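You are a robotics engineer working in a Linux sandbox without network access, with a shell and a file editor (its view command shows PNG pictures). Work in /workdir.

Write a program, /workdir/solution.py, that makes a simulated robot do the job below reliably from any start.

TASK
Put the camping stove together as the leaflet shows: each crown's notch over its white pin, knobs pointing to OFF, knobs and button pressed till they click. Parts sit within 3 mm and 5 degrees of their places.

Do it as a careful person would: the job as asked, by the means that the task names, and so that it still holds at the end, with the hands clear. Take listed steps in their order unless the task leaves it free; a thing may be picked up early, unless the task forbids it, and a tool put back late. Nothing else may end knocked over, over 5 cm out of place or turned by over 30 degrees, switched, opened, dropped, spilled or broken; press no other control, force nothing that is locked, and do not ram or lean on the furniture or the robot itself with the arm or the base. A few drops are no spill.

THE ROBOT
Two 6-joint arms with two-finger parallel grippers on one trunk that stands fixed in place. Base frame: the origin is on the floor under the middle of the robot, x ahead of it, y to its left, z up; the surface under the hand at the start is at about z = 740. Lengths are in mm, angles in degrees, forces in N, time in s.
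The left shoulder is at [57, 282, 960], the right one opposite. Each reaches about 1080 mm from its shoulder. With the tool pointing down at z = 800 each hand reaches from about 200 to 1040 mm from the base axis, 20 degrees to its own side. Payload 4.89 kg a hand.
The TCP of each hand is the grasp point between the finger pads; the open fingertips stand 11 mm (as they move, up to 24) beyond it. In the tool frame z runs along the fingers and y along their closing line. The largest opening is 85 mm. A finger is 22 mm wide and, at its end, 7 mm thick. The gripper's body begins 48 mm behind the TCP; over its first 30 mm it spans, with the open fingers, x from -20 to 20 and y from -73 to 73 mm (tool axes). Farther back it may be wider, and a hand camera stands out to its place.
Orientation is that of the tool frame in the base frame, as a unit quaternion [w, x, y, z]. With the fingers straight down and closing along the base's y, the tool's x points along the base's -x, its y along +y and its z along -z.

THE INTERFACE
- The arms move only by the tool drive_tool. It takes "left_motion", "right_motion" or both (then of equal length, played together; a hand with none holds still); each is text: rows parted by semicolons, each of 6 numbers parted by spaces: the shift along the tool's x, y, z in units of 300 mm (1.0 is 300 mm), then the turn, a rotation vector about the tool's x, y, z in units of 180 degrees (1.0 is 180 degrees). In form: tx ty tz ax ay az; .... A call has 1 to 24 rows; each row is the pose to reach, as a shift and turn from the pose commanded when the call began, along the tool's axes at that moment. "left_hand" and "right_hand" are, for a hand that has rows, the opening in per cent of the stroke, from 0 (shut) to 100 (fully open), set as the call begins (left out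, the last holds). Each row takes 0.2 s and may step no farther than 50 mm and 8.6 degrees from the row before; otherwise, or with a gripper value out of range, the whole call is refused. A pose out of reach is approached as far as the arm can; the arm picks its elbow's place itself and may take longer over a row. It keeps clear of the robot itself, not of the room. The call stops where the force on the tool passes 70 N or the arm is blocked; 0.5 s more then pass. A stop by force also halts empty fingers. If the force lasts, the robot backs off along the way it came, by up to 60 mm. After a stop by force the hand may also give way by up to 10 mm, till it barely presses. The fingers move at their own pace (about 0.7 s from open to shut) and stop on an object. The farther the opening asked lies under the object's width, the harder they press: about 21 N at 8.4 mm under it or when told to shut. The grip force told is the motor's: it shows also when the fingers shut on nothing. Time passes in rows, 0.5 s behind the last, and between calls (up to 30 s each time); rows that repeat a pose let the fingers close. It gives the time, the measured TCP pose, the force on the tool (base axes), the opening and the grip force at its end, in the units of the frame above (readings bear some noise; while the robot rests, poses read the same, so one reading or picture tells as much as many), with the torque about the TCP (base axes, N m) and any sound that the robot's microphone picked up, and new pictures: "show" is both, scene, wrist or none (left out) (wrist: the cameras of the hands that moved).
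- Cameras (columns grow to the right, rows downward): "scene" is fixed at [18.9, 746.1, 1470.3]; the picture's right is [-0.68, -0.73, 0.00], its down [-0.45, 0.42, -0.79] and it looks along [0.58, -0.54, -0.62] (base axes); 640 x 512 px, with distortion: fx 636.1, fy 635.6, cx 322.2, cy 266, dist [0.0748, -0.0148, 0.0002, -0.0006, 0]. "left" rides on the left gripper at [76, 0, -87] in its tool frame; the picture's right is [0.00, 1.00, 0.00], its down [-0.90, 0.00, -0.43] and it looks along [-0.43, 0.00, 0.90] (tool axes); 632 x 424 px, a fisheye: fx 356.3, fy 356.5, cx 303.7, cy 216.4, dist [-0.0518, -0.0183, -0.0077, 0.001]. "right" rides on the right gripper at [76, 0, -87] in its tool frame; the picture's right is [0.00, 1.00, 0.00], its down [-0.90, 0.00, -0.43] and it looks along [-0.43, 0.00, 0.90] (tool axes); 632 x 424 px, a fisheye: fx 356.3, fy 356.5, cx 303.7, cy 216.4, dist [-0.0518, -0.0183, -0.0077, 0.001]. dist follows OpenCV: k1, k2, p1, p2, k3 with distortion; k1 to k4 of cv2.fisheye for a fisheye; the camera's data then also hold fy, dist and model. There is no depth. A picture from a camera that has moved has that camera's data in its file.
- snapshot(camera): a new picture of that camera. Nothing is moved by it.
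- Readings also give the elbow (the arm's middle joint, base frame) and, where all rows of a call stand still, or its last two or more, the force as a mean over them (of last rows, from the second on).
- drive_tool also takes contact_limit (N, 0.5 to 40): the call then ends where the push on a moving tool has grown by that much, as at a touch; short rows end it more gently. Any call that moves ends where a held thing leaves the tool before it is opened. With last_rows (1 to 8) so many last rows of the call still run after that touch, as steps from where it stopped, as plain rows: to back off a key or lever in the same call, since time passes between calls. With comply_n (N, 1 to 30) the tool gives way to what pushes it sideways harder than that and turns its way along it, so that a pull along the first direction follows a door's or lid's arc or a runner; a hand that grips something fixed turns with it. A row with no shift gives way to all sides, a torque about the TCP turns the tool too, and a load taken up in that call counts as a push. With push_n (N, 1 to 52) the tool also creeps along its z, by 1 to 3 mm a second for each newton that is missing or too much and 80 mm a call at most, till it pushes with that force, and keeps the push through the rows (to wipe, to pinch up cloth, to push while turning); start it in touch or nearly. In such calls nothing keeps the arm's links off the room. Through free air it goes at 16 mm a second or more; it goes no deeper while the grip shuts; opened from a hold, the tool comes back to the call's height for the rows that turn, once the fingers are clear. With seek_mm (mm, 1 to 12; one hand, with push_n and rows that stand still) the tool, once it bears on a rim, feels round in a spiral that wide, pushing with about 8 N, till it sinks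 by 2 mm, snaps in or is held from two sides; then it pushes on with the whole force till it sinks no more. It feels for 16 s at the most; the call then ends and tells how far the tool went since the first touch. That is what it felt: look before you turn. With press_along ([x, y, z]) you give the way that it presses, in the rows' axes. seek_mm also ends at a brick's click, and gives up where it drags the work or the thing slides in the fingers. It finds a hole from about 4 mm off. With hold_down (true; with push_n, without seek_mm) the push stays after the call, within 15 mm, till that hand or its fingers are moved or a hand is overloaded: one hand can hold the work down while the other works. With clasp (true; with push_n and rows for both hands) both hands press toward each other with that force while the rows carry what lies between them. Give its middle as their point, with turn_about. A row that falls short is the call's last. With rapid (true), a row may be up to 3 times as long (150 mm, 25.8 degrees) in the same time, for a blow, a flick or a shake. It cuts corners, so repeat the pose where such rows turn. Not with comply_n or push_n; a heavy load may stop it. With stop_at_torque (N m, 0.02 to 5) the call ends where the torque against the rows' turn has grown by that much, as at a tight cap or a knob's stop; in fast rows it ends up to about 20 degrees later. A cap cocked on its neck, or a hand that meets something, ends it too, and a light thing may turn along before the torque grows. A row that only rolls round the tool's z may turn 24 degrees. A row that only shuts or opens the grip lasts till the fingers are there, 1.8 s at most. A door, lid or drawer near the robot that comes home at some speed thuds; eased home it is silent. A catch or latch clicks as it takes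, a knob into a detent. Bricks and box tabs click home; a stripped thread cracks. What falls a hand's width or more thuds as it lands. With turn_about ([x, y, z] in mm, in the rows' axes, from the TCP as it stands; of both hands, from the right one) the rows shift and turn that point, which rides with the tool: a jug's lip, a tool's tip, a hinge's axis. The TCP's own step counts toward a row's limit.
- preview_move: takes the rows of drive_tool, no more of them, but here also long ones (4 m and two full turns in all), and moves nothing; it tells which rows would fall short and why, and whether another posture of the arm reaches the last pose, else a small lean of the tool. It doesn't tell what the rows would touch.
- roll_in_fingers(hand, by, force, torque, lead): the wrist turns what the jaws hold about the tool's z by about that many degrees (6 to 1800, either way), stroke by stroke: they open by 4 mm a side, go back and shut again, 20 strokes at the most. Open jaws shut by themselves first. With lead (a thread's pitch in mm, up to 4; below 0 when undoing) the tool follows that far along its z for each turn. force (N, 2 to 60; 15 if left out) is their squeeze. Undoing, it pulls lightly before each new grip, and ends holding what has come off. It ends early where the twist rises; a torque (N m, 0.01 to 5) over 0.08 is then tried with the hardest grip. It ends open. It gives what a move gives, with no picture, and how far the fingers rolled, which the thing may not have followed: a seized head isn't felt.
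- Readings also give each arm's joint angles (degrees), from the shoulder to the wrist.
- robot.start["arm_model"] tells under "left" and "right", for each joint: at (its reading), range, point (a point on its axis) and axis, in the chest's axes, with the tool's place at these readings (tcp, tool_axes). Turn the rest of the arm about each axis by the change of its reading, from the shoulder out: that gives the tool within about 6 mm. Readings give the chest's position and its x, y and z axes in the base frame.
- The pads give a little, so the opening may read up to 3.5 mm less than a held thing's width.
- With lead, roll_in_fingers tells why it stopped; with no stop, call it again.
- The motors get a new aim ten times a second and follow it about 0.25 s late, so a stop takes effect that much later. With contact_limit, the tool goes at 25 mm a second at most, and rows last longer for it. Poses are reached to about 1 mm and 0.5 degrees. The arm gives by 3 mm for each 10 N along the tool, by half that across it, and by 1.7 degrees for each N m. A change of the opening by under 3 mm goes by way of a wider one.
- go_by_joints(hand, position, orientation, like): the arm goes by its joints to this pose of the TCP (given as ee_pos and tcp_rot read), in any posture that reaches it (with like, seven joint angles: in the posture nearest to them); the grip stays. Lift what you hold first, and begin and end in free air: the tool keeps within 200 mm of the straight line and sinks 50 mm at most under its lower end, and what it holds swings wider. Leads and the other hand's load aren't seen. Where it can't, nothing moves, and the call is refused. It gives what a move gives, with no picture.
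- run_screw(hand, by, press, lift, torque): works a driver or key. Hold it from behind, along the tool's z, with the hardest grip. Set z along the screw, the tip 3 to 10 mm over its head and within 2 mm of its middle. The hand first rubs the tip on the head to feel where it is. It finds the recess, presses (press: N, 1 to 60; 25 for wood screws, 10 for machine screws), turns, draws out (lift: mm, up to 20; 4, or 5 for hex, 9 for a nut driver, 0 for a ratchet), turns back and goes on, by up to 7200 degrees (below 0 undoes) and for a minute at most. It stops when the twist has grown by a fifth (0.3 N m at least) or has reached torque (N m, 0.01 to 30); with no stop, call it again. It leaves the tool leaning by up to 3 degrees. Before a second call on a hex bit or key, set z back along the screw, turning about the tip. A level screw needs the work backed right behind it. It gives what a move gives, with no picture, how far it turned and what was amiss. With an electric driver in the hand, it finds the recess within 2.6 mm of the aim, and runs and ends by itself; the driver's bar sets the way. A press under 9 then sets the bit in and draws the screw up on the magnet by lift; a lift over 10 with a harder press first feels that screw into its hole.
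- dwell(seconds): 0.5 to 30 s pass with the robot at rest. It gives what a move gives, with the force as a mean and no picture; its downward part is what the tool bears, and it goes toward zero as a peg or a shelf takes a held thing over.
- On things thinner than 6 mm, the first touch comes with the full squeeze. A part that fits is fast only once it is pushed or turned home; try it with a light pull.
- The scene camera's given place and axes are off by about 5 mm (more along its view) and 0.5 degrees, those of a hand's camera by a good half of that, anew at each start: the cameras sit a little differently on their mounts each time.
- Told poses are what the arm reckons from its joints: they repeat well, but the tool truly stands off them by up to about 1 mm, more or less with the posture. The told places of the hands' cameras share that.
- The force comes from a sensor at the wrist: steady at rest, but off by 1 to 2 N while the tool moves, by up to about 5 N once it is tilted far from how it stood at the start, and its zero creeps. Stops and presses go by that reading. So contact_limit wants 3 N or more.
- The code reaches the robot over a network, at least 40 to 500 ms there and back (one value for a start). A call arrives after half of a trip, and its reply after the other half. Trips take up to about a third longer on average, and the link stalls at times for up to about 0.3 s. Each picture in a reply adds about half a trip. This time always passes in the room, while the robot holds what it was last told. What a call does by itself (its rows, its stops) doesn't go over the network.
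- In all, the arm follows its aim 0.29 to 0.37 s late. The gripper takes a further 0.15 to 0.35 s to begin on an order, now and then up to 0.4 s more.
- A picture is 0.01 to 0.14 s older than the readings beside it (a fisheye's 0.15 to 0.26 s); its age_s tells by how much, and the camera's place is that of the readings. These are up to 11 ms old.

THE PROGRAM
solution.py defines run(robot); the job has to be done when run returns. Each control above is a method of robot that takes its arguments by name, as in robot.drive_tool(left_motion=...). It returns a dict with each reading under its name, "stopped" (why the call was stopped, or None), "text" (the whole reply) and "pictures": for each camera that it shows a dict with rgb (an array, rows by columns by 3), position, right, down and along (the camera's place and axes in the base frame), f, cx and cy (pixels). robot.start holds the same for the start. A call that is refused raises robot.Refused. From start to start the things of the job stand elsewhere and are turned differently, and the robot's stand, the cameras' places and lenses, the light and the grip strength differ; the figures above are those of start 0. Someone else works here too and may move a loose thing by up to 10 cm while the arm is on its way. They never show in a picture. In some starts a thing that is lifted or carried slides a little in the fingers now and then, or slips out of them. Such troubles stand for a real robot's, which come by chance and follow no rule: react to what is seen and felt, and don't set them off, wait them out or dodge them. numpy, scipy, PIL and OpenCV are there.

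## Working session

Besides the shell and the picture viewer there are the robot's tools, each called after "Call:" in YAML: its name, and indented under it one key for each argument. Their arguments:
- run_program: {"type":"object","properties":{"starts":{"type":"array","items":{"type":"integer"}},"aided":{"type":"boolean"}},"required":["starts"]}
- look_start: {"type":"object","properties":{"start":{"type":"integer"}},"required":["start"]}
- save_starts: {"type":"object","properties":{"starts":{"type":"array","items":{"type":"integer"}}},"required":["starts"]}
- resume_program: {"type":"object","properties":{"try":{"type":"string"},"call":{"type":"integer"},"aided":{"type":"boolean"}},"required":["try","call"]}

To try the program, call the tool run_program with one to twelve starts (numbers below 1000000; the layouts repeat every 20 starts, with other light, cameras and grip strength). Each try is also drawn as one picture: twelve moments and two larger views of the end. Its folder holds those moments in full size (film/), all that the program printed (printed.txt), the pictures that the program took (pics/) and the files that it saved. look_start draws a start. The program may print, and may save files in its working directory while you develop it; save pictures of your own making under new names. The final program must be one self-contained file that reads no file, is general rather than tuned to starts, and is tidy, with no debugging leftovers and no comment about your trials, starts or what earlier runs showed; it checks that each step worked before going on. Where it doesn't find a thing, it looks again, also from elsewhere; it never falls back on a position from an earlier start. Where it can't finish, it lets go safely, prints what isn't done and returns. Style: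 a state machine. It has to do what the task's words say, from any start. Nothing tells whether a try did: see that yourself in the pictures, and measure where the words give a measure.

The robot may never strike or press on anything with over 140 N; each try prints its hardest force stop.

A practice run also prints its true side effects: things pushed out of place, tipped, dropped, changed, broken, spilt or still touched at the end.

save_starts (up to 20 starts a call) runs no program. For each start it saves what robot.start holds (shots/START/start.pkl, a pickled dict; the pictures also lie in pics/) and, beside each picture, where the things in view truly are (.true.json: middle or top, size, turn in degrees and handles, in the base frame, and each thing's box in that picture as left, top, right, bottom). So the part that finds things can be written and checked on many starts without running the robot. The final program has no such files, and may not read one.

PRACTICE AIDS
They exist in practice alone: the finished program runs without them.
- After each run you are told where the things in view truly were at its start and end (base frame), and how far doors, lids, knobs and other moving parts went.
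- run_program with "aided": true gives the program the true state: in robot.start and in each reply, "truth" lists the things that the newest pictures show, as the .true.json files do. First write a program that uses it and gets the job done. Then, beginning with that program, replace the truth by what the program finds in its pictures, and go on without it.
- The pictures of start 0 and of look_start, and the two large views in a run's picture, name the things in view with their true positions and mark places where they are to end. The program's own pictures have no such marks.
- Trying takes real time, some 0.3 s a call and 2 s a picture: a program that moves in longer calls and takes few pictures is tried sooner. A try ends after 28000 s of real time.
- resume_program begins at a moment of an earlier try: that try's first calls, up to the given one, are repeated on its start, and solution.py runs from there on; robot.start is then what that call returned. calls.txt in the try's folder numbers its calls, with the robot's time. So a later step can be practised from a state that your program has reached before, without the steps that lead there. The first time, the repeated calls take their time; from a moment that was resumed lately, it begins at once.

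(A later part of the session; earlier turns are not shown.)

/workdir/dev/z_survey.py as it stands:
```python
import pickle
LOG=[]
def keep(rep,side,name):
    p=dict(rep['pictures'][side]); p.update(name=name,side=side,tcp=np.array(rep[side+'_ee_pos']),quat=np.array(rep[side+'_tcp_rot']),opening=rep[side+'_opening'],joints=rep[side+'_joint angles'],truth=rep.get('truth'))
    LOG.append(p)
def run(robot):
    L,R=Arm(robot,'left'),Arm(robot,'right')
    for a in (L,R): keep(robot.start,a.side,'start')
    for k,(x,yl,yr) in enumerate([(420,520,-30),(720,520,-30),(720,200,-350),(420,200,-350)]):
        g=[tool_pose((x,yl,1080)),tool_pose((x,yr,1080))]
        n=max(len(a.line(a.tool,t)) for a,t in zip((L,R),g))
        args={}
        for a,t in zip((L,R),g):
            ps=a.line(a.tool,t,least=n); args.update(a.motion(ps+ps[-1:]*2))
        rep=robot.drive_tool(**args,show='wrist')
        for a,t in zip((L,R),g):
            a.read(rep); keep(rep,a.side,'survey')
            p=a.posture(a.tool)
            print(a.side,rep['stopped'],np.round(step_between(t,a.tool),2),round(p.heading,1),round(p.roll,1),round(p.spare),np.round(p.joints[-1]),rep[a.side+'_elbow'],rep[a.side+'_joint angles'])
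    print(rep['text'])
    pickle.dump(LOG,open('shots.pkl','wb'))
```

Call:
run_program:
  starts: [20,21,22,23,24,25,26,27,28,29]
  aided: true

```text
start 20: the program ran to its end; ended at 12 s after 4 calls; force stops 0; side effects: none; picture: runs/007_start20/film.png
truly, at the start (base frame, mm): camping stove middle [739.0, 20.0, 782.0], turned -88.0 degrees; drip dish middle [857.0, 503.0, 748.0], turned 2.0 degrees; pan support middle [616.0, 473.0, 765.0], turned -140.0 degrees; large burner crown middle [530.0, 286.0, 750.0], turned -164.0 degrees; large burner cover middle [654.0, -258.0, 747.0], turned 127.0 degrees; drip dish middle [780.0, -361.0, 748.0], turned 73.0 degrees; pan support middle [488.0, -258.0, 765.0], turned -152.0 degrees; small burner crown middle [496.0, 96.0, 750.0], turned -16.0 degrees; small burner cover middle [911.0, 371.0, 747.0], turned -160.0 degrees; stove knob middle [712.0, 263.0, 753.0], turned -35.0 degrees; stove knob middle [498.0, 16.0, 753.0], turned -109.0 degrees; igniter button middle [841.0, -211.0, 749.0], turned 127.0 degrees; sprouting dome middle [618.0, 610.0, 758.0], turned 90.0 degrees; sprouting dome middle [693.0, 610.0, 758.0], turned 90.0 degrees; sprouting dome middle [618.0, 685.0, 758.0], turned 90.0 degrees
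truly, at the end (base frame, mm): camping stove middle [739.0, 20.0, 782.0], turned -88.0 degrees; drip dish middle [857.0, 503.0, 748.0], turned 2.0 degrees; pan support middle [616.0, 473.0, 765.0], turned -140.0 degrees; large burner crown middle [530.0, 286.0, 750.0], turned -164.0 degrees; large burner cover middle [654.0, -258.0, 747.0], turned 127.0 degrees; drip dish middle [780.0, -361.0, 748.0], turned 73.0 degrees; pan support middle [488.0, -258.0, 765.0], turned -152.0 degrees; small burner crown middle [496.0, 96.0, 750.0], turned -16.0 degrees; small burner cover middle [911.0, 371.0, 747.0], turned -160.0 degrees; stove knob middle [712.0, 263.0, 753.0], turned -35.0 degrees; stove knob middle [498.0, 16.0, 753.0], turned -109.0 degrees; igniter button middle [841.0, -211.0, 749.0], turned 127.0 degrees
left None [-0.3  -0.4  -0.2  -0.11 -0.11  0.  ] 36.6 -36.6 378 [ -54.  335. 1360.] [-50.1, 330.0, 1360.9] [-36.6, -19.5, 0.0, 115.2, 95.7, 89.9, -36.6]
right None [-0.5 -0.1 -0.2  0.   0.   0. ] 32.7 -32.7 268 [  82. -406. 1384.] [78.1, -400.0, 1383.9] [32.7, 3.5, 0.0, 95.6, 99.1, 90.0, 32.7]
left None [ 0.1   0.5  -0.4  -0.11  0.    0.  ] 20.3 -20.3 155 [ 213.  477. 1352.] [215.9, 469.9, 1352.0] [-20.3, 22.6, 0.0, 71.9, 94.5, 89.9, -20.3]
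right None [ 0.1 -0.4 -0.4  0.   0.   0. ] 20.5 -20.5 69 [ 307. -328. 1293.] [304.0, -321.1, 1293.1] [20.5, 38.3, 0.0, 47.5, 85.8, 90.0, 20.5]
left None [-0.2  -0.1  -1.2   0.11  0.11  0.11] -7.4 7.5 131 [ 250.  395. 1339.] [248.9, 389.0, 1340.0] [7.3, 26.7, 0.0, 66.0, 92.7, 90.1, 7.4]
right None [0.5 0.1 0.8 0.  0.  0. ] -5.6 5.6 158 [ 219. -436. 1354.] [220.1, -428.8, 1354.3] [-5.6, 22.1, 0.0, 72.5, 94.6, 90.0, -5.6]
left None [-0.3   0.3  -0.4   0.11  0.11  0.11] -12.9 13.0 347 [ -26.  440. 1376.] [-27.0, 433.0, 1376.1] [12.9, -12.0, 0.0, 109.9, 97.9, 90.1, 13.0]
right None [-0.6  0.3 -0.5  0.   0.   0. ] -10.4 10.4 383 [ -87. -393. 1358.] [-85.9, -386.1, 1357.9] [-10.4, -20.6, 0.0, 115.9, 95.4, 90.0, -10.4]
clock: 11.8
left_ee_pos: [419.7, 200.3, 1079.6]
left_tcp_rot: [-0.001, -0.001, 1.0, 0.001]
left_ft_force: [0.5, 0.2, 0.2]
left_mean force: [-0.32, -0.05, -0.19]
left_moment: [-0.03, 0.09, 0.0]
left_opening: 85.2
left_grip_force: 0.1
left_joint angles: [12.9, -12.0, 0.0, 109.9, 97.9, 90.1, 13.0]
left_elbow: [-27.0, 433.0, 1376.1]
right_ee_pos: [419.4, -349.7, 1079.5]
right_tcp_rot: [0.0, 0.0, 1.0, 0.0]
right_ft_force: [0.1, -0.4, -0.3]
right_mean force: [-0.77, -0.03, -0.41]
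right_moment: [0.05, 0.02, 0.0]
right_opening: 85.2
right_grip_force: 0.0
right_joint angles: [-10.4, -20.6, 0.0, 115.9, 95.4, 90.0, -10.4]
right_elbow: [-85.9, -386.1, 1357.9]
left joints allow a turn about the tool's z of: [180.0, -160.0]
right joints allow a turn about the tool's z of: [180.0, -160.0]
chest position: [-0.3, -0.0, 959.9]
chest axes: [[1.0, 0.0, 0.0001], [0.0, 1.0, 0.0], [-0.0001, 0.0, 1.0]]

start 21: the program ran to its end; ended at 11 s after 4 calls; force stops 0; side effects: none; picture: runs/007_start21/film.png
truly, at the start (base frame, mm): camping stove middle [737.0, 15.0, 782.0], turned -91.0 degrees; drip dish middle [662.0, 303.0, 748.0], turned -87.0 degrees; pan support middle [682.0, 459.0, 765.0], turned -74.0 degrees; large burner crown middle [506.0, 168.0, 750.0], turned -118.0 degrees; large burner cover middle [860.0, -268.0, 747.0], turned -1.0 degrees; drip dish middle [841.0, -390.0, 748.0], turned -69.0 degrees; pan support middle [492.0, -288.0, 765.0], turned -12.0 degrees; small burner crown middle [467.0, -56.0, 750.0], turned 169.0 degrees; small burner cover middle [939.0, 330.0, 747.0], turned -122.0 degrees; stove knob middle [559.0, -41.0, 753.0], turned 133.0 degrees; stove knob middle [773.0, -278.0, 753.0], turned 25.0 degrees; igniter button middle [638.0, -437.0, 749.0], turned -156.0 degrees
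truly, at the end (base frame, mm): camping stove middle [737.0, 15.0, 782.0], turned -91.0 degrees; drip dish middle [662.0, 303.0, 748.0], turned -87.0 degrees; pan support middle [682.0, 459.0, 765.0], turned -74.0 degrees; large burner crown middle [506.0, 168.0, 750.0], turned -118.0 degrees; large burner cover middle [860.0, -268.0, 747.0], turned -1.0 degrees; drip dish middle [841.0, -390.0, 748.0], turned -69.0 degrees; pan support middle [492.0, -288.0, 765.0], turned -12.0 degrees; small burner crown middle [467.0, -56.0, 750.0], turned 169.0 degrees; small burner cover middle [939.0, 330.0, 747.0], turned -122.0 degrees; stove knob middle [559.0, -41.0, 753.0], turned 133.0 degrees; stove knob middle [773.0, -278.0, 753.0], turned 25.0 degrees; igniter button middle [638.0, -437.0, 749.0], turned -156.0 degrees
left None [-0.4  0.  -0.9  0.   0.   0. ] 36.6 -36.6 379 [ -54.  336. 1361.] [-50.0, 330.1, 1361.2] [-36.6, -19.5, 0.0, 115.2, 95.8, 89.9, -36.6]
right None [-0.2  -0.4   0.2   0.    0.11  0.  ] 32.6 -32.6 267 [  82. -406. 1384.] [78.1, -400.1, 1384.1] [32.6, 3.5, 0.0, 95.6, 99.0, 90.0, 32.6]
left None [ 0.4 -0.2  0.1  0.   0.   0. ] 20.2 -20.2 155 [ 213.  476. 1352.] [216.2, 470.0, 1352.0] [-20.2, 22.6, 0.0, 71.8, 94.4, 90.0, -20.2]
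right None [0.1  0.   0.3  0.   0.11 0.  ] 20.5 -20.5 68 [ 307. -327. 1293.] [305.2, -321.0, 1293.0] [20.5, 38.4, 0.0, 47.3, 85.6, 90.0, 20.5]
left None [0.4 0.2 0.7 0.  0.  0. ] -7.3 7.3 131 [ 250.  396. 1340.] [248.9, 388.9, 1340.1] [7.3, 26.7, 0.0, 65.8, 92.5, 90.0, 7.3]
right None [0.3  0.   0.1  0.11 0.   0.  ] -5.6 5.6 158 [ 219. -436. 1354.] [219.0, -428.9, 1354.1] [-5.6, 22.0, 0.0, 72.6, 94.7, 89.9, -5.6]
left None [-0.6  0.  -0.4  0.   0.   0. ] -12.9 12.9 348 [ -27.  440. 1376.] [-28.0, 433.1, 1376.0] [12.9, -12.1, 0.0, 110.0, 98.0, 90.0, 12.9]
right None [-0.1  0.2 -1.   0.   0.   0. ] -10.4 10.4 383 [ -87. -393. 1358.] [-85.1, -385.8, 1357.9] [-10.4, -20.5, 0.0, 115.9, 95.4, 90.0, -10.4]
clock: 11.1
left_ee_pos: [419.4, 200.0, 1079.6]
left_tcp_rot: [0.0, 0.0, 1.0, 0.0]
left_ft_force: [0.5, 0.3, -0.2]
left_mean force: [-0.22, 0.16, -0.42]
left_moment: [-0.05, 0.09, 0.0]
left_opening: 85.3
left_grip_force: 0.0
left_joint angles: [12.9, -12.1, 0.0, 110.0, 98.0, 90.0, 12.9]
left_elbow: [-28.0, 433.1, 1376.0]
right_ee_pos: [419.9, -349.8, 1079.0]
right_tcp_rot: [0.0, 0.0, 1.0, 0.0]
right_ft_force: [0.4, 0.2, 0.0]
right_mean force: [-0.46, -0.22, -0.35]
right_moment: [-0.03, 0.06, -0.01]
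right_opening: 85.3
right_grip_force: 0.0
right_joint angles: [-10.4, -20.5, 0.0, 115.9, 95.4, 90.0, -10.4]
right_elbow: [-85.1, -385.8, 1357.9]
left joints allow a turn about the tool's z of: [180.0, -160.0]
right joints allow a turn about the tool's z of: [180.0, -160.0]
chest position: [-0.3, -0.0, 960.2]
chest axes: [[1.0, 0.0, 0.0], [0.0, 1.0, 0.0], [0.0, 0.0, 1.0]]

start 22: the program ran to its end; ended at 13 s after 4 calls; force stops 0; side effects: none; picture: runs/007_start22/film.png
truly, at the start (base frame, mm): camping stove middle [721.0, 184.0, 782.0], turned -92.0 degrees; drip dish middle [853.0, 641.0, 748.0], turned 17.0 degrees; pan support middle [584.0, 598.0, 765.0], turned 18.0 degrees; large burner crown middle [486.0, 414.0, 750.0], turned -10.0 degrees; large burner cover middle [731.0, -101.0, 747.0], turned 94.0 degrees; drip dish middle [1002.0, -160.0, 748.0], turned -73.0 degrees; pan support middle [682.0, -221.0, 765.0], turned 83.0 degrees; small burner crown middle [414.0, -70.0, 750.0], turned -46.0 degrees; small burner cover middle [819.0, 434.0, 747.0], turned -126.0 degrees; stove knob middle [462.0, 197.0, 753.0], turned 166.0 degrees; stove knob middle [800.0, -153.0, 753.0], turned -16.0 degrees; igniter button middle [862.0, -129.0, 749.0], turned -160.0 degrees
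truly, at the end (base frame, mm): camping stove middle [721.0, 184.0, 782.0], turned -92.0 degrees; drip dish middle [853.0, 641.0, 748.0], turned 17.0 degrees; pan support middle [584.0, 598.0, 765.0], turned 18.0 degrees; large burner crown middle [486.0, 414.0, 750.0], turned -10.0 degrees; large burner cover middle [731.0, -101.0, 747.0], turned 94.0 degrees; drip dish middle [1002.0, -160.0, 748.0], turned -73.0 degrees; pan support middle [682.0, -221.0, 765.0], turned 83.0 degrees; small burner crown middle [414.0, -70.0, 750.0], turned -46.0 degrees; small burner cover middle [819.0, 434.0, 747.0], turned -126.0 degrees; stove knob middle [462.0, 197.0, 753.0], turned 166.0 degrees; stove knob middle [800.0, -153.0, 753.0], turned -16.0 degrees; igniter button middle [862.0, -129.0, 749.0], turned -160.0 degrees
left None [ 0.2 -0.3 -0.4  0.   0.   0. ] 36.5 -36.5 378 [ -54.  336. 1361.] [-48.9, 330.0, 1360.8] [-36.5, -19.4, 0.0, 115.2, 95.7, 90.0, -36.4]
right None [-0.2   0.   -0.7   0.    0.    0.11] 32.7 -32.5 268 [  82. -406. 1384.] [79.2, -400.0, 1384.0] [32.7, 3.6, 0.0, 95.6, 99.2, 90.0, 32.6]
left None [-0.2  -0.1   0.3   0.    0.    0.11] 20.2 -20.1 156 [ 213.  476. 1353.] [215.1, 469.9, 1353.2] [-20.2, 22.5, 0.0, 71.9, 94.4, 90.0, -20.1]
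right None [ 0.   -0.9   0.2   0.    0.    0.11] 20.4 -20.3 69 [ 307. -328. 1294.] [305.1, -321.2, 1293.0] [20.5, 38.3, 0.0, 47.4, 85.7, 90.0, 20.4]
left None [-0.7  -0.1   0.2   0.    0.    0.11] -7.4 7.5 132 [ 249.  396. 1340.] [247.7, 389.1, 1339.8] [7.3, 26.6, 0.0, 66.0, 92.7, 90.0, 7.4]
right None [-1.4   0.1   0.6   0.    0.   -0.34] -5.6 5.3 160 [ 217. -435. 1355.] [218.0, -428.7, 1354.0] [-5.6, 21.9, 0.0, 72.8, 94.6, 90.0, -5.3]
left None [-0.3   1.5  -0.1   0.   -0.11 -0.46] -12.8 12.3 348 [ -28.  440. 1375.] [-29.1, 433.0, 1374.9] [12.7, -12.2, 0.0, 110.0, 97.9, 90.0, 12.3]
right None [ 0.2  -0.5  -0.4  -0.23  0.11  0.11] -10.4 10.5 382 [ -86. -393. 1358.] [-84.0, -387.0, 1358.1] [-10.3, -20.4, 0.0, 115.8, 95.3, 90.2, -10.4]
clock: 12.4
left_ee_pos: [419.7, 201.5, 1079.9]
left_tcp_rot: [0.001, 0.004, 1.0, 0.0]
left_ft_force: [-0.7, 0.3, 0.5]
left_mean force: [-1.04, 0.18, 0.26]
left_moment: [-0.06, -0.1, -0.01]
left_opening: 85.1
left_grip_force: 0.1
left_joint angles: [12.7, -12.2, 0.0, 110.0, 97.9, 90.0, 12.3]
left_elbow: [-29.1, 433.0, 1374.9]
right_ee_pos: [420.2, -350.5, 1079.6]
right_tcp_rot: [-0.001, -0.001, 1.0, -0.002]
right_ft_force: [0.5, -0.1, -0.6]
right_mean force: [-0.3, 0.0, -0.4]
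right_moment: [0.01, 0.06, 0.01]
right_opening: 85.1
right_grip_force: 0.2
right_joint angles: [-10.3, -20.4, 0.0, 115.8, 95.3, 90.2, -10.4]
right_elbow: [-84.0, -387.0, 1358.1]
left joints allow a turn about the tool's z of: [180.0, -160.0]
right joints allow a turn about the tool's z of: [180.0, -160.0]
chest position: [-0.0, 0.2, 960.0]
chest axes: [[1.0, 0.0, 0.0], [0.0, 1.0, 0.0], [0.0, 0.0, 1.0]]

start 23: the program ran to its end; ended at 13 s after 4 calls; force stops 0; side effects: none; picture: runs/007_start23/film.png
truly, at the start (base frame, mm): camping stove middle [595.0, -20.0, 782.0], turned -90.0 degrees; drip dish middle [806.0, 409.0, 748.0], turned 86.0 degrees; pan support middle [605.0, 421.0, 765.0], turned -178.0 degrees; large burner crown middle [404.0, 181.0, 750.0], turned -56.0 degrees; large burner cover middle [629.0, -261.0, 747.0], turned 88.0 degrees; drip dish middle [879.0, -421.0, 748.0], turned 75.0 degrees; pan support middle [611.0, -427.0, 765.0], turned 146.0 degrees; small burner crown middle [371.0, -152.0, 750.0], turned 115.0 degrees; small burner cover middle [498.0, 257.0, 747.0], turned 90.0 degrees; stove knob middle [704.0, 213.0, 753.0], turned -116.0 degrees; stove knob middle [888.0, -255.0, 753.0], turned 108.0 degrees; igniter button middle [833.0, -212.0, 749.0], turned 117.0 degrees; stove leaflet middle [860.0, 72.0, 873.0], turned -90.0 degrees
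truly, at the end (base frame, mm): camping stove middle [595.0, -20.0, 782.0], turned -90.0 degrees; drip dish middle [806.0, 409.0, 748.0], turned 86.0 degrees; pan support middle [605.0, 421.0, 765.0], turned -178.0 degrees; large burner crown middle [404.0, 181.0, 750.0], turned -56.0 degrees; large burner cover middle [629.0, -261.0, 747.0], turned 88.0 degrees; drip dish middle [879.0, -421.0, 748.0], turned 75.0 degrees; pan support middle [611.0, -427.0, 765.0], turned 146.0 degrees; small burner crown middle [371.0, -152.0, 750.0], turned 115.0 degrees; small burner cover middle [498.0, 257.0, 747.0], turned 90.0 degrees; stove knob middle [704.0, 213.0, 753.0], turned -116.0 degrees; stove knob middle [888.0, -255.0, 753.0], turned 108.0 degrees; igniter button middle [833.0, -212.0, 749.0], turned 117.0 degrees
left None [ 0.6  -0.6   0.    0.   -0.11  0.  ] 36.5 -36.5 378 [ -54.  336. 1361.] [-50.0, 329.9, 1360.9] [-36.5, -19.4, 0.0, 115.1, 95.7, 89.9, -36.4]
right None [0.1  0.2  0.1  0.   0.   0.11] 32.7 -32.6 268 [  82. -406. 1384.] [78.9, -399.9, 1384.0] [32.7, 3.6, 0.0, 95.5, 99.2, 90.0, 32.6]
left None [ 0.1  -0.1  -0.2   0.   -0.11  0.  ] 20.2 -20.2 156 [ 213.  476. 1353.] [215.2, 470.0, 1352.8] [-20.2, 22.5, 0.0, 72.0, 94.6, 90.0, -20.2]
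right None [-0.1  -0.8  -0.1   0.    0.    0.11] 20.5 -20.3 70 [ 307. -328. 1294.] [304.0, -321.1, 1293.9] [20.5, 38.3, 0.0, 47.6, 85.9, 90.0, 20.4]
left None [-0.3   0.6   0.2   0.11  0.34  0.11] -7.3 7.4 130 [ 250.  396. 1339.] [249.9, 389.1, 1339.2] [7.3, 26.9, 0.0, 65.5, 92.0, 90.0, 7.3]
right None [-1.1   0.2   0.4   0.11 -0.11 -0.34] -5.6 5.3 160 [ 217. -435. 1355.] [218.1, -429.0, 1355.0] [-5.6, 21.8, 0.0, 72.9, 94.8, 89.9, -5.3]
left None [-0.1   0.5  -1.1   0.    0.11  0.11] -12.9 13.0 348 [ -26.  440. 1376.] [-26.9, 433.2, 1376.1] [12.9, -11.9, 0.0, 110.0, 97.9, 90.0, 12.9]
right None [-0.5  -0.6   0.1  -0.34  0.    0.11] -10.3 10.4 382 [ -87. -393. 1358.] [-84.9, -386.1, 1357.9] [-10.4, -20.5, 0.0, 115.8, 95.3, 90.3, -10.5]
clock: 12.4
left_ee_pos: [419.9, 200.5, 1078.9]
left_tcp_rot: [-0.001, -0.001, 1.0, 0.0]
left_ft_force: [0.2, 0.3, 0.0]
left_mean force: [-0.63, 0.19, -0.47]
left_moment: [-0.05, 0.04, 0.01]
left_opening: 85.1
left_grip_force: 0.1
left_joint angles: [12.9, -11.9, 0.0, 110.0, 97.9, 90.0, 12.9]
left_elbow: [-26.9, 433.2, 1376.1]
right_ee_pos: [419.5, -350.6, 1080.1]
right_tcp_rot: [0.0, -0.001, 1.0, -0.003]
right_ft_force: [-0.5, 0.2, 0.3]
right_mean force: [-0.9, -0.5, 0.05]
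right_moment: [-0.02, -0.07, -0.01]
right_opening: 85.1
right_grip_force: 0.1
right_joint angles: [-10.4, -20.5, 0.0, 115.8, 95.3, 90.3, -10.5]
right_elbow: [-84.9, -386.1, 1357.9]
left joints allow a turn about the tool's z of: [180.0, -160.0]
right joints allow a turn about the tool's z of: [180.0, -160.0]
chest position: [0.2, 0.1, 960.0]
chest axes: [[1.0, 0.0, 0.0001], [0.0, 1.0, 0.0], [-0.0001, 0.0, 1.0]]

start 24: the program ran to its end; ended at 11 s after 4 calls; force stops 0; side effects: none; picture: runs/007_start24/film.png
truly, at the start (base frame, mm): camping stove middle [534.0, 64.0, 782.0], turned 5.0 degrees; drip dish middle [939.0, 457.0, 748.0], turned -103.0 degrees; pan support middle [699.0, 471.0, 765.0], turned 47.0 degrees; large burner crown middle [802.0, 88.0, 750.0], turned -122.0 degrees; large burner cover middle [568.0, -195.0, 747.0], turned -96.0 degrees; drip dish middle [873.0, -361.0, 748.0], turned 58.0 degrees; pan support middle [692.0, -352.0, 765.0], turned -74.0 degrees; small burner crown middle [814.0, -119.0, 750.0], turned 119.0 degrees; small burner cover middle [934.0, 302.0, 747.0], turned -4.0 degrees; stove knob middle [601.0, 291.0, 753.0], turned 88.0 degrees; stove knob middle [554.0, -307.0, 753.0], turned 143.0 degrees; igniter button middle [746.0, -187.0, 749.0], turned -153.0 degrees; sprouting dome middle [618.0, 610.0, 758.0], turned 90.0 degrees; sprouting dome middle [693.0, 610.0, 758.0], turned 90.0 degrees; lamp post middle [808.0, 645.0, 831.0], turned -90.0 degrees; sprouting dome middle [618.0, 685.0, 758.0], turned 90.0 degrees
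truly, at the end (base frame, mm): camping stove middle [534.0, 64.0, 782.0], turned 5.0 degrees; drip dish middle [939.0, 457.0, 748.0], turned -103.0 degrees; pan support middle [699.0, 471.0, 765.0], turned 47.0 degrees; large burner crown middle [802.0, 88.0, 750.0], turned -122.0 degrees; large burner cover middle [568.0, -195.0, 747.0], turned -96.0 degrees; drip dish middle [873.0, -361.0, 748.0], turned 58.0 degrees; pan support middle [692.0, -352.0, 765.0], turned -74.0 degrees; small burner crown middle [814.0, -119.0, 750.0], turned 119.0 degrees; small burner cover middle [934.0, 302.0, 747.0], turned -4.0 degrees; stove knob middle [601.0, 291.0, 753.0], turned 88.0 degrees; stove knob middle [554.0, -307.0, 753.0], turned 143.0 degrees; igniter button middle [746.0, -187.0, 749.0], turned -153.0 degrees
left None [ 0.1 -0.6 -0.5  0.   0.   0. ] 36.5 -36.5 379 [ -54.  336. 1361.] [-50.1, 330.0, 1360.9] [-36.5, -19.4, 0.0, 115.2, 95.7, 89.9, -36.5]
right None [ 0.1  0.  -0.6  0.   0.   0. ] 32.7 -32.7 268 [  82. -406. 1384.] [78.1, -400.0, 1384.0] [32.7, 3.6, 0.0, 95.7, 99.3, 90.0, 32.6]
left None [ 0.2  0.2 -0.1  0.   0.   0. ] 20.2 -20.2 156 [ 213.  476. 1353.] [216.0, 470.0, 1352.0] [-20.2, 22.6, 0.0, 71.9, 94.5, 90.0, -20.2]
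right None [-0.2 -0.5 -0.5  0.   0.   0. ] 20.5 -20.5 70 [ 307. -328. 1294.] [304.1, -320.9, 1293.9] [20.5, 38.3, 0.0, 47.6, 85.9, 90.0, 20.4]
left None [-0.3  0.6  0.4  0.   0.   0. ] -7.3 7.3 132 [ 249.  396. 1340.] [247.9, 389.0, 1339.9] [7.3, 26.6, 0.0, 66.0, 92.6, 90.0, 7.3]
right None [-0.4   0.2   0.8   0.   -0.11  0.11] -5.6 5.7 159 [ 217. -435. 1355.] [218.9, -429.0, 1353.8] [-5.6, 21.9, 0.0, 72.7, 94.7, 90.0, -5.6]
left None [-0.5  -0.4  -0.1   0.   -0.11  0.  ] -13.0 13.0 348 [ -27.  440. 1376.] [-28.0, 433.2, 1376.0] [13.0, -12.0, 0.0, 109.9, 97.9, 90.0, 13.0]
right None [ 0.6   1.2   0.6   0.   -0.11  0.11] -10.3 10.4 382 [ -86. -393. 1358.] [-84.9, -387.0, 1358.0] [-10.2, -20.4, 0.0, 115.7, 95.3, 90.0, -10.2]
clock: 10.6
left_ee_pos: [419.5, 199.6, 1079.9]
left_tcp_rot: [0.001, 0.0, 1.0, 0.0]
left_ft_force: [0.1, 0.2, 0.0]
left_mean force: [-0.87, 0.07, -0.26]
left_moment: [-0.02, 0.02, 0.0]
left_opening: 85.1
left_grip_force: 0.0
left_joint angles: [13.0, -12.0, 0.0, 109.9, 97.9, 90.0, 13.0]
left_elbow: [-28.0, 433.2, 1376.0]
right_ee_pos: [420.6, -348.8, 1080.6]
right_tcp_rot: [0.001, -0.001, 1.0, 0.0]
right_ft_force: [0.1, 0.4, 0.1]
right_mean force: [-0.98, -0.01, -0.02]
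right_moment: [-0.04, 0.03, -0.02]
right_opening: 85.1
right_grip_force: 0.1
right_joint angles: [-10.2, -20.4, 0.0, 115.7, 95.3, 90.0, -10.2]
right_elbow: [-84.9, -387.0, 1358.0]
left joints allow a turn about the tool's z of: [180.0, -160.0]
right joints allow a turn about the tool's z of: [180.0, -160.0]
chest position: [0.2, 0.1, 960.0]
chest axes: [[1.0, 0.0, 0.0001], [0.0, 1.0, 0.0], [-0.0001, 0.0, 1.0]]

start 25: the program ran to its end; ended at 11 s after 4 calls; force stops 0; side effects: none; picture: runs/007_start25/film.png
truly, at the start (base frame, mm): camping stove middle [732.0, 130.0, 782.0], turned -90.0 degrees; drip dish middle [933.0, 512.0, 748.0], turned 108.0 degrees; pan support middle [594.0, 545.0, 765.0], turned 155.0 degrees; large burner crown middle [516.0, 236.0, 750.0], turned -77.0 degrees; large burner cover middle [977.0, -168.0, 747.0], turned -17.0 degrees; drip dish middle [812.0, -310.0, 748.0], turned -170.0 degrees; pan support middle [664.0, -262.0, 765.0], turned 92.0 degrees; small burner crown middle [454.0, -142.0, 750.0], turned -173.0 degrees; small burner cover middle [751.0, 373.0, 747.0], turned -135.0 degrees; stove knob middle [793.0, 450.0, 753.0], turned -32.0 degrees; stove knob middle [542.0, -77.0, 753.0], turned -20.0 degrees; igniter button middle [935.0, -90.0, 749.0], turned 108.0 degrees; sprouting dome middle [693.0, 710.0, 758.0], turned 90.0 degrees; sprouting dome middle [618.0, 710.0, 758.0], turned 90.0 degrees; stove leaflet middle [981.0, 171.0, 873.0], turned -90.0 degrees; lamp post middle [808.0, 745.0, 831.0], turned -90.0 degrees
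truly, at the end (base frame, mm): camping stove middle [732.0, 130.0, 782.0], turned -90.0 degrees; drip dish middle [933.0, 512.0, 748.0], turned 108.0 degrees; pan support middle [594.0, 545.0, 765.0], turned 155.0 degrees; large burner crown middle [516.0, 236.0, 750.0], turned -77.0 degrees; large burner cover middle [977.0, -168.0, 747.0], turned -17.0 degrees; drip dish middle [812.0, -310.0, 748.0], turned -170.0 degrees; pan support middle [664.0, -262.0, 765.0], turned 92.0 degrees; small burner crown middle [454.0, -142.0, 750.0], turned -173.0 degrees; small burner cover middle [751.0, 373.0, 747.0], turned -135.0 degrees; stove knob middle [793.0, 450.0, 753.0], turned -32.0 degrees; stove knob middle [542.0, -77.0, 753.0], turned -20.0 degrees; igniter button middle [935.0, -90.0, 749.0], turned 108.0 degrees
left None [ 0.1  -0.1  -0.2   0.    0.   -0.11] 36.5 -36.7 378 [ -54.  336. 1361.] [-48.9, 329.9, 1361.1] [-36.6, -19.4, 0.0, 115.1, 95.7, 89.9, -36.7]
right None [ 0.2  -0.3  -0.3   0.   -0.11  0.  ] 32.7 -32.7 268 [  82. -406. 1384.] [78.0, -400.0, 1384.1] [32.7, 3.6, 0.0, 95.6, 99.2, 90.1, 32.7]
left None [ 0.1   1.   -0.1   0.    0.   -0.11] 20.3 -20.4 155 [ 213.  476. 1352.] [215.1, 470.0, 1352.1] [-20.3, 22.6, 0.0, 71.9, 94.5, 90.0, -20.4]
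right None [-0.6   0.8  -0.9  -0.11  0.23  0.  ] 20.6 -20.6 68 [ 308. -327. 1292.] [305.1, -319.9, 1291.9] [20.6, 38.5, 0.0, 47.2, 85.5, 90.0, 20.6]
left None [ 0.7  -0.7   0.9   0.    0.    0.34] -7.4 7.7 130 [ 250.  395. 1339.] [250.0, 388.0, 1339.1] [7.4, 26.9, 0.0, 65.5, 92.4, 90.0, 7.7]
right None [-0.1  -0.5  -0.4   0.23 -0.23  0.  ] -5.7 5.7 160 [ 217. -436. 1354.] [218.0, -428.9, 1354.0] [-5.7, 21.9, 0.0, 72.9, 95.0, 89.8, -5.7]
left None [ 0.1   1.3  -0.9   0.11 -0.11 -0.11] -12.8 12.7 348 [ -27.  440. 1375.] [-28.1, 433.1, 1376.0] [12.8, -12.1, 0.0, 110.1, 98.1, 90.1, 12.6]
right None [ 0.1   0.4   0.7  -0.34  0.23  0.  ] -10.1 10.1 380 [ -85. -394. 1358.] [-83.8, -386.9, 1358.9] [-10.1, -20.3, 0.0, 115.5, 95.0, 90.3, -10.1]
clock: 11.1
left_ee_pos: [420.1, 201.3, 1079.1]
left_tcp_rot: [0.001, 0.001, 1.0, 0.001]
left_ft_force: [0.1, -0.3, 0.1]
left_mean force: [-0.46, -0.02, 0.01]
left_moment: [0.06, 0.01, 0.0]
left_opening: 85.1
left_grip_force: 0.0
left_joint angles: [12.8, -12.1, 0.0, 110.1, 98.1, 90.1, 12.6]
left_elbow: [-28.1, 433.1, 1376.0]
right_ee_pos: [420.1, -349.6, 1080.7]
right_tcp_rot: [-0.002, 0.0, 1.0, -0.003]
right_ft_force: [0.2, 0.5, -0.1]
right_mean force: [-0.91, -0.34, -0.57]
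right_moment: [-0.06, 0.01, 0.01]
right_opening: 85.1
right_grip_force: 0.1
right_joint angles: [-10.1, -20.3, 0.0, 115.5, 95.0, 90.3, -10.1]
right_elbow: [-83.8, -386.9, 1358.9]
left joints allow a turn about the tool's z of: [180.0, -160.0]
right joints allow a turn about the tool's z of: [180.0, -160.0]
chest position: [-0.1, -0.2, 959.9]
chest axes: [[1.0, 0.0, 0.0], [0.0, 1.0, 0.0], [0.0, 0.0, 1.0]]

start 26: the program ran to its end; ended at 12 s after 4 calls; force stops 0; side effects: none; picture: runs/007_start26/film.png
truly, at the start (base frame, mm): camping stove middle [606.0, 179.0, 782.0], turned 167.0 degrees; drip dish middle [744.0, 469.0, 748.0], turned 89.0 degrees; pan support middle [584.0, 573.0, 765.0], turned 118.0 degrees; large burner crown middle [537.0, 427.0, 750.0], turned 66.0 degrees; large burner cover middle [677.0, -163.0, 747.0], turned 16.0 degrees; drip dish middle [922.0, -161.0, 748.0], turned 171.0 degrees; pan support middle [557.0, -307.0, 765.0], turned -11.0 degrees; small burner crown middle [470.0, -100.0, 750.0], turned 69.0 degrees; small burner cover middle [631.0, 427.0, 747.0], turned -163.0 degrees; stove knob middle [798.0, 636.0, 753.0], turned 50.0 degrees; stove knob middle [786.0, -118.0, 753.0], turned -64.0 degrees; igniter button middle [794.0, -285.0, 749.0], turned -167.0 degrees
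truly, at the end (base frame, mm): camping stove middle [606.0, 179.0, 782.0], turned 167.0 degrees; drip dish middle [744.0, 469.0, 748.0], turned 89.0 degrees; pan support middle [584.0, 573.0, 765.0], turned 118.0 degrees; large burner crown middle [537.0, 427.0, 750.0], turned 66.0 degrees; large burner cover middle [677.0, -163.0, 747.0], turned 16.0 degrees; drip dish middle [922.0, -161.0, 748.0], turned 171.0 degrees; pan support middle [557.0, -307.0, 765.0], turned -11.0 degrees; small burner crown middle [470.0, -100.0, 750.0], turned 69.0 degrees; small burner cover middle [631.0, 427.0, 747.0], turned -163.0 degrees; stove knob middle [798.0, 636.0, 753.0], turned 50.0 degrees; stove knob middle [786.0, -118.0, 753.0], turned -64.0 degrees; igniter button middle [794.0, -285.0, 749.0], turned -167.0 degrees
left None [-0.6  0.   0.2  0.   0.   0. ] 36.6 -36.6 378 [ -54.  335. 1361.] [-49.8, 330.1, 1361.1] [-36.6, -19.5, 0.0, 115.1, 95.6, 90.0, -36.6]
right None [-0.3   0.3   0.5   0.   -0.11  0.  ] 32.7 -32.7 268 [  82. -406. 1384.] [78.0, -400.1, 1384.1] [32.7, 3.5, 0.0, 95.5, 99.1, 90.0, 32.7]
left None [ 0.8 -0.3  0.1  0.   0.   0. ] 20.1 -20.1 155 [ 214.  476. 1352.] [215.9, 470.0, 1352.0] [-20.2, 22.6, 0.0, 71.8, 94.4, 90.0, -20.2]
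right None [-0.4  -0.4  -1.4  -0.11  0.23  0.  ] 20.5 -20.5 69 [ 307. -327. 1293.] [305.1, -321.0, 1293.0] [20.5, 38.4, 0.0, 47.4, 85.7, 90.0, 20.5]
left None [ 0.   0.1 -0.4  0.   0.   0. ] -7.3 7.3 132 [ 249.  396. 1340.] [248.0, 389.2, 1339.8] [7.3, 26.7, 0.0, 66.0, 92.7, 90.0, 7.3]
right None [ 0.7   0.4  -0.3  -0.11  0.23  0.  ] -5.5 5.5 157 [ 220. -435. 1353.] [220.9, -429.0, 1353.1] [-5.5, 22.2, 0.0, 72.4, 94.4, 90.1, -5.5]
left None [-0.3  0.4  0.2  0.   0.   0. ] -12.9 12.9 347 [ -27.  440. 1376.] [-28.1, 433.1, 1376.1] [12.9, -12.0, 0.0, 109.9, 97.9, 90.0, 12.9]
right None [-0.1  -0.1  -2.3   0.34 -0.11  0.  ] -10.7 10.7 385 [ -87. -392. 1358.] [-85.2, -384.9, 1357.8] [-10.7, -20.6, 0.0, 116.2, 95.6, 89.6, -10.7]
clock: 11.8
left_ee_pos: [419.7, 200.4, 1080.2]
left_tcp_rot: [0.0, 0.0, 1.0, 0.0]
left_ft_force: [-0.4, -0.1, -0.1]
left_mean force: [-0.43, -0.11, -0.28]
left_moment: [0.0, -0.04, 0.0]
left_opening: 85.2
left_grip_force: 0.1
left_joint angles: [12.9, -12.0, 0.0, 109.9, 97.9, 90.0, 12.9]
left_elbow: [-28.1, 433.1, 1376.1]
right_ee_pos: [419.9, -350.1, 1077.7]
right_tcp_rot: [0.001, 0.0, 1.0, 0.003]
right_ft_force: [0.4, 0.0, -0.9]
right_mean force: [-0.5, -0.44, -0.99]
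right_moment: [-0.01, 0.05, 0.0]
right_opening: 85.2
right_grip_force: 0.1
right_joint angles: [-10.7, -20.6, 0.0, 116.2, 95.6, 89.6, -10.7]
right_elbow: [-85.2, -384.9, 1357.8]
left joints allow a turn about the tool's z of: [180.0, -160.0]
right joints allow a turn about the tool's z of: [180.0, -160.0]
chest position: [-0.2, -0.0, 960.1]
chest axes: [[1.0, 0.0, 0.0001], [0.0, 1.0, 0.0], [-0.0001, 0.0, 1.0]]

start 27: the program ran to its end; ended at 10 s after 4 calls; force stops 0; side effects: none; picture: runs/007_start27/film.png
truly, at the start (base frame, mm): camping stove middle [635.0, 114.0, 782.0], turned -91.0 degrees; drip dish middle [854.0, 490.0, 748.0], turned 104.0 degrees; pan support middle [503.0, 526.0, 765.0], turned 94.0 degrees; large burner crown middle [420.0, 317.0, 750.0], turned 17.0 degrees; large burner cover middle [436.0, 204.0, 747.0], turned -58.0 degrees; drip dish middle [706.0, -253.0, 748.0], turned -178.0 degrees; pan support middle [515.0, -263.0, 765.0], turned -73.0 degrees; small burner crown middle [434.0, -77.0, 750.0], turned 106.0 degrees; small burner cover middle [677.0, 502.0, 747.0], turned 118.0 degrees; stove knob middle [681.0, 394.0, 753.0], turned 122.0 degrees; stove knob middle [805.0, -165.0, 753.0], turned 141.0 degrees; igniter button middle [721.0, -119.0, 749.0], turned 122.0 degrees
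truly, at the end (base frame, mm): camping stove middle [635.0, 114.0, 782.0], turned -91.0 degrees; drip dish middle [854.0, 490.0, 748.0], turned 104.0 degrees; pan support middle [503.0, 526.0, 765.0], turned 94.0 degrees; large burner crown middle [420.0, 317.0, 750.0], turned 17.0 degrees; large burner cover middle [436.0, 204.0, 747.0], turned -58.0 degrees; drip dish middle [706.0, -253.0, 748.0], turned -178.0 degrees; pan support middle [515.0, -263.0, 765.0], turned -73.0 degrees; small burner crown middle [434.0, -77.0, 750.0], turned 106.0 degrees; small burner cover middle [677.0, 502.0, 747.0], turned 118.0 degrees; stove knob middle [681.0, 394.0, 753.0], turned 122.0 degrees; stove knob middle [805.0, -165.0, 753.0], turned 141.0 degrees; igniter button middle [721.0, -119.0, 749.0], turned 122.0 degrees
left None [-0.7 -0.3  0.3  0.   0.   0. ] 36.6 -36.6 378 [ -54.  335. 1360.] [-50.0, 329.8, 1361.2] [-36.6, -19.5, 0.0, 115.0, 95.6, 90.0, -36.5]
right None [ 0.2   0.2  -0.2   0.11  0.    0.  ] 32.6 -32.6 268 [  82. -406. 1384.] [77.9, -399.9, 1384.0] [32.6, 3.6, 0.0, 95.6, 99.2, 89.9, 32.6]
left None [ 0.3  0.2 -0.3  0.   0.   0. ] 20.2 -20.2 155 [ 213.  476. 1352.] [216.2, 470.0, 1352.0] [-20.2, 22.6, 0.0, 71.8, 94.5, 90.0, -20.2]
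right None [-0.4  -0.3   0.    0.11  0.    0.  ] 20.5 -20.5 69 [ 306. -328. 1294.] [304.0, -321.1, 1294.0] [20.5, 38.3, 0.0, 47.6, 85.9, 89.9, 20.4]
left None [0.4 0.1 0.1 0.  0.  0. ] -7.3 7.3 131 [ 250.  396. 1339.] [249.0, 389.1, 1339.0] [7.3, 26.8, 0.0, 65.8, 92.5, 90.0, 7.3]
right None [ 0.4   0.    1.3  -0.34  0.    0.11] -5.5 5.6 157 [ 219. -435. 1354.] [220.0, -428.1, 1354.1] [-5.5, 22.1, 0.0, 72.3, 94.4, 90.3, -5.5]
left None [-0.1 -0.3 -0.3  0.   0.   0. ] -12.9 12.9 347 [ -26.  440. 1376.] [-27.0, 433.1, 1375.8] [13.0, -12.0, 0.0, 109.9, 97.9, 90.0, 13.0]
right None [-0.3   0.5  -0.1   0.23 -0.11  0.  ] -10.5 10.5 383 [ -88. -393. 1358.] [-85.9, -385.9, 1357.8] [-10.5, -20.6, 0.0, 115.8, 95.3, 89.8, -10.5]
clock: 10.2
left_ee_pos: [419.9, 199.7, 1079.7]
left_tcp_rot: [0.0, 0.0, 1.0, 0.0]
left_ft_force: [0.0, -0.1, 0.0]
left_mean force: [-0.59, 0.25, -0.57]
left_moment: [0.02, 0.01, 0.01]
left_opening: 85.0
left_grip_force: 0.0
left_joint angles: [13.0, -12.0, 0.0, 109.9, 97.9, 90.0, 13.0]
left_elbow: [-27.0, 433.1, 1375.8]
right_ee_pos: [419.7, -349.5, 1079.9]
right_tcp_rot: [0.001, 0.0, 1.0, 0.002]
right_ft_force: [0.0, -0.3, -0.5]
right_mean force: [-0.86, -0.31, -0.43]
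right_moment: [0.04, 0.0, 0.0]
right_opening: 85.0
right_grip_force: 0.1
right_joint angles: [-10.5, -20.6, 0.0, 115.8, 95.3, 89.8, -10.5]
right_elbow: [-85.9, -385.9, 1357.8]
left joints allow a turn about the tool's z of: [180.0, -160.0]
right joints allow a turn about the tool's z of: [180.0, -160.0]
chest position: [-0.3, 0.0, 959.9]
chest axes: [[1.0, 0.0, 0.0001], [0.0, 1.0, 0.0], [-0.0001, 0.0, 1.0]]

start 28: the program ran to its end; ended at 10 s after 4 calls; force stops 0; side effects: none; picture: runs/007_start28/film.png
truly, at the start (base frame, mm): camping stove middle [628.0, 130.0, 782.0], turned -90.0 degrees; drip dish middle [729.0, 547.0, 748.0], turned 61.0 degrees; pan support middle [332.0, 475.0, 765.0], turned 116.0 degrees; large burner crown middle [597.0, 420.0, 750.0], turned 168.0 degrees; large burner cover middle [702.0, -151.0, 747.0], turned -51.0 degrees; drip dish middle [782.0, -287.0, 748.0], turned -40.0 degrees; pan support middle [521.0, -251.0, 765.0], turned -90.0 degrees; small burner crown middle [564.0, -120.0, 750.0], turned -161.0 degrees; small burner cover middle [729.0, 416.0, 747.0], turned 55.0 degrees; stove knob middle [835.0, 411.0, 753.0], turned -129.0 degrees; stove knob middle [457.0, -24.0, 753.0], turned 116.0 degrees; igniter button middle [797.0, -161.0, 749.0], turned -83.0 degrees; lamp post middle [708.0, 745.0, 831.0], turned -90.0 degrees; sprouting dome middle [593.0, 710.0, 758.0], turned 90.0 degrees; sprouting dome middle [518.0, 710.0, 758.0], turned 90.0 degrees
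truly, at the end (base frame, mm): camping stove middle [628.0, 130.0, 782.0], turned -90.0 degrees; drip dish middle [729.0, 547.0, 748.0], turned 61.0 degrees; pan support middle [332.0, 475.0, 765.0], turned 116.0 degrees; large burner crown middle [597.0, 420.0, 750.0], turned 168.0 degrees; large burner cover middle [702.0, -151.0, 747.0], turned -51.0 degrees; drip dish middle [782.0, -287.0, 748.0], turned -40.0 degrees; pan support middle [521.0, -251.0, 765.0], turned -90.0 degrees; small burner crown middle [564.0, -120.0, 750.0], turned -161.0 degrees; small burner cover middle [729.0, 416.0, 747.0], turned 55.0 degrees; stove knob middle [835.0, 411.0, 753.0], turned -129.0 degrees; stove knob middle [457.0, -24.0, 753.0], turned 116.0 degrees; igniter button middle [797.0, -161.0, 749.0], turned -83.0 degrees
left None [-0.4 -0.9  0.1  0.   0.   0. ] 36.5 -36.5 378 [ -54.  335. 1361.] [-50.1, 329.8, 1361.0] [-36.5, -19.5, 0.0, 115.2, 95.7, 90.0, -36.5]
right None [ 0.  -0.3 -0.4  0.   0.   0. ] 32.6 -32.6 268 [  82. -406. 1384.] [79.1, -399.9, 1384.0] [32.6, 3.6, 0.0, 95.6, 99.1, 90.0, 32.6]
left None [-0.1  1.   0.2  0.   0.   0. ] 20.3 -20.3 155 [ 213.  476. 1353.] [215.0, 469.8, 1353.2] [-20.3, 22.5, 0.0, 71.9, 94.4, 90.0, -20.3]
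right None [0.2  0.5  0.1  0.   0.11 0.  ] 20.5 -20.5 68 [ 308. -327. 1293.] [305.0, -321.1, 1293.0] [20.5, 38.5, 0.0, 47.1, 85.6, 90.0, 20.5]
left None [ 0.3 -0.3 -0.6  0.   0.   0. ] -7.4 7.4 131 [ 250.  396. 1340.] [249.1, 388.9, 1339.1] [7.3, 26.8, 0.0, 65.8, 92.6, 90.0, 7.4]
right None [-0.2  -0.6   0.3   0.11  0.    0.  ] -5.7 5.7 159 [ 218. -436. 1354.] [219.0, -429.2, 1353.9] [-5.6, 22.0, 0.0, 72.6, 94.5, 90.0, -5.7]
left None [-0.3  0.1  0.2  0.   0.   0. ] -12.9 12.9 347 [ -27.  440. 1376.] [-28.0, 433.1, 1376.1] [12.9, -12.0, 0.0, 109.9, 97.9, 90.0, 13.0]
right None [ 0.3  0.9 -0.9  0.   0.   0. ] -10.3 10.3 383 [ -86. -394. 1358.] [-85.0, -387.0, 1358.2] [-10.3, -20.4, 0.0, 115.8, 95.4, 90.0, -10.4]
clock: 9.9
left_ee_pos: [419.7, 200.1, 1080.2]
left_tcp_rot: [0.0, 0.0, 1.0, 0.0]
left_ft_force: [0.3, -0.3, 0.8]
left_mean force: [-0.23, -0.03, 0.0]
left_moment: [0.06, 0.06, 0.01]
left_opening: 85.2
left_grip_force: 0.1
left_joint angles: [12.9, -12.0, 0.0, 109.9, 97.9, 90.0, 13.0]
left_elbow: [-28.0, 433.1, 1376.1]
right_ee_pos: [420.3, -349.1, 1079.1]
right_tcp_rot: [0.0, 0.0, 1.0, 0.0]
right_ft_force: [0.0, -0.1, 0.5]
right_mean force: [-0.48, -0.6, -0.25]
right_moment: [0.04, 0.0, -0.02]
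right_opening: 85.2
right_grip_force: 0.1
right_joint angles: [-10.3, -20.4, 0.0, 115.8, 95.4, 90.0, -10.4]
right_elbow: [-85.0, -387.0, 1358.2]
left joints allow a turn about the tool's z of: [180.0, -160.0]
right joints allow a turn about the tool's z of: [180.0, -160.0]
chest position: [-0.1, -0.0, 960.1]
chest axes: [[1.0, 0.0, 0.0001], [0.0, 1.0, 0.0], [-0.0001, 0.0, 1.0]]

start 29: the program ran to its end; ended at 12 s after 4 calls; force stops 0; side effects: none; picture: runs/007_start29/film.png
truly, at the start (base frame, mm): camping stove middle [778.0, 80.0, 782.0], turned -90.0 degrees; drip dish middle [970.0, 510.0, 748.0], turned -34.0 degrees; pan support middle [690.0, 480.0, 765.0], turned 66.0 degrees; large burner crown middle [552.0, 236.0, 750.0], turned 65.0 degrees; large burner cover middle [843.0, -206.0, 747.0], turned 85.0 degrees; drip dish middle [1002.0, -316.0, 748.0], turned -161.0 degrees; pan support middle [750.0, -359.0, 765.0], turned 167.0 degrees; small burner crown middle [558.0, -15.0, 750.0], turned 168.0 degrees; small burner cover middle [663.0, 342.0, 747.0], turned 107.0 degrees; stove knob middle [855.0, 331.0, 753.0], turned 166.0 degrees; stove knob middle [914.0, -188.0, 753.0], turned 52.0 degrees; igniter button middle [865.0, -350.0, 749.0], turned -29.0 degrees; sprouting dome middle [668.0, 660.0, 758.0], turned 90.0 degrees; sprouting dome middle [743.0, 660.0, 758.0], turned 90.0 degrees; lamp post middle [858.0, 695.0, 831.0], turned -90.0 degrees; sprouting dome middle [668.0, 735.0, 758.0], turned 90.0 degrees
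truly, at the end (base frame, mm): camping stove middle [778.0, 80.0, 782.0], turned -90.0 degrees; drip dish middle [970.0, 510.0, 748.0], turned -34.0 degrees; pan support middle [690.0, 480.0, 765.0], turned 66.0 degrees; large burner crown middle [552.0, 236.0, 750.0], turned 65.0 degrees; large burner cover middle [843.0, -206.0, 747.0], turned 85.0 degrees; drip dish middle [1002.0, -316.0, 748.0], turned -161.0 degrees; pan support middle [750.0, -359.0, 765.0], turned 167.0 degrees; small burner crown middle [558.0, -15.0, 750.0], turned 168.0 degrees; small burner cover middle [663.0, 342.0, 747.0], turned 107.0 degrees; stove knob middle [855.0, 331.0, 753.0], turned 166.0 degrees; stove knob middle [914.0, -188.0, 753.0], turned 52.0 degrees; igniter button middle [865.0, -350.0, 749.0], turned -29.0 degrees
left None [-0.5  -0.3   0.   -0.11 -0.11  0.11] 36.6 -36.5 378 [ -54.  335. 1360.] [-50.0, 329.9, 1361.1] [-36.6, -19.5, 0.0, 115.2, 95.6, 89.9, -36.5]
right None [-0.3 -0.2  0.2  0.   0.   0. ] 32.6 -32.6 268 [  82. -406. 1384.] [78.1, -400.1, 1383.9] [32.7, 3.5, 0.0, 95.6, 99.2, 90.0, 32.7]
left None [ 0.7  -0.6  -0.3  -0.11  0.    0.11] 20.1 -20.0 155 [ 214.  477. 1352.] [215.9, 470.1, 1352.0] [-20.2, 22.6, 0.0, 71.8, 94.5, 89.9, -20.1]
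right None [ 0.3  -0.3  -0.7   0.    0.   -0.11] 20.5 -20.6 69 [ 307. -328. 1293.] [305.1, -320.9, 1293.1] [20.5, 38.3, 0.0, 47.6, 85.9, 90.0, 20.5]
left None [-1.4  -0.2  -1.1   0.23  0.   -0.34] -7.5 7.1 132 [ 248.  396. 1340.] [247.0, 388.1, 1340.1] [7.4, 26.5, 0.0, 66.3, 92.8, 90.2, 7.2]
right None [ 0.3   0.2   0.7   0.   -0.11 -0.11] -5.6 5.5 158 [ 218. -435. 1354.] [219.0, -428.9, 1353.9] [-5.6, 22.0, 0.0, 72.6, 94.7, 90.0, -5.5]
left None [-0.4  -0.1   0.    0.11  0.23  0.23] -13.0 13.2 346 [ -25.  440. 1376.] [-27.0, 433.0, 1376.1] [13.0, -11.9, 0.0, 109.7, 97.6, 90.0, 13.2]
right None [-0.2  -0.7   0.5   0.   -0.11  0.  ] -10.6 10.6 382 [ -88. -392. 1358.] [-86.1, -386.1, 1357.9] [-10.6, -20.6, 0.0, 115.8, 95.3, 90.0, -10.5]
clock: 11.6
left_ee_pos: [419.6, 199.9, 1080.0]
left_tcp_rot: [-0.002, -0.002, 1.0, 0.001]
left_ft_force: [0.5, 0.0, -0.4]
left_mean force: [-0.38, -0.02, -0.4]
left_moment: [-0.02, 0.08, 0.0]
left_opening: 85.1
left_grip_force: 0.0
left_joint angles: [13.0, -11.9, 0.0, 109.7, 97.6, 90.0, 13.2]
left_elbow: [-27.0, 433.0, 1376.1]
right_ee_pos: [419.8, -350.7, 1080.5]
right_tcp_rot: [0.001, 0.0, 1.0, 0.0]
right_ft_force: [0.3, 0.2, 0.4]
right_mean force: [-0.59, -0.11, -0.24]
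right_moment: [-0.01, 0.04, 0.01]
right_opening: 85.1
right_grip_force: 0.1
right_joint angles: [-10.6, -20.6, 0.0, 115.8, 95.3, 90.0, -10.5]
right_elbow: [-86.1, -386.1, 1357.9]
left joints allow a turn about the tool's z of: [180.0, -160.0]
right joints allow a turn about the tool's z of: [180.0, -160.0]
chest position: [-0.2, 0.3, 959.9]
chest axes: [[1.0, 0.0, 0.0], [0.0, 1.0, 0.0], [0.0, 0.0, 1.0]]
```

```bash
cd /workdir/dev; sed -i '/print(/d' z_survey.py; sed -i 's/ps\[-1:\]\*2/ps[-1:]*3/' z_survey.py; cat src/[a-y]_*.py z_survey.py > ../solution.py; cd ..; python -c "import solution"
```

```text
(no output)
```

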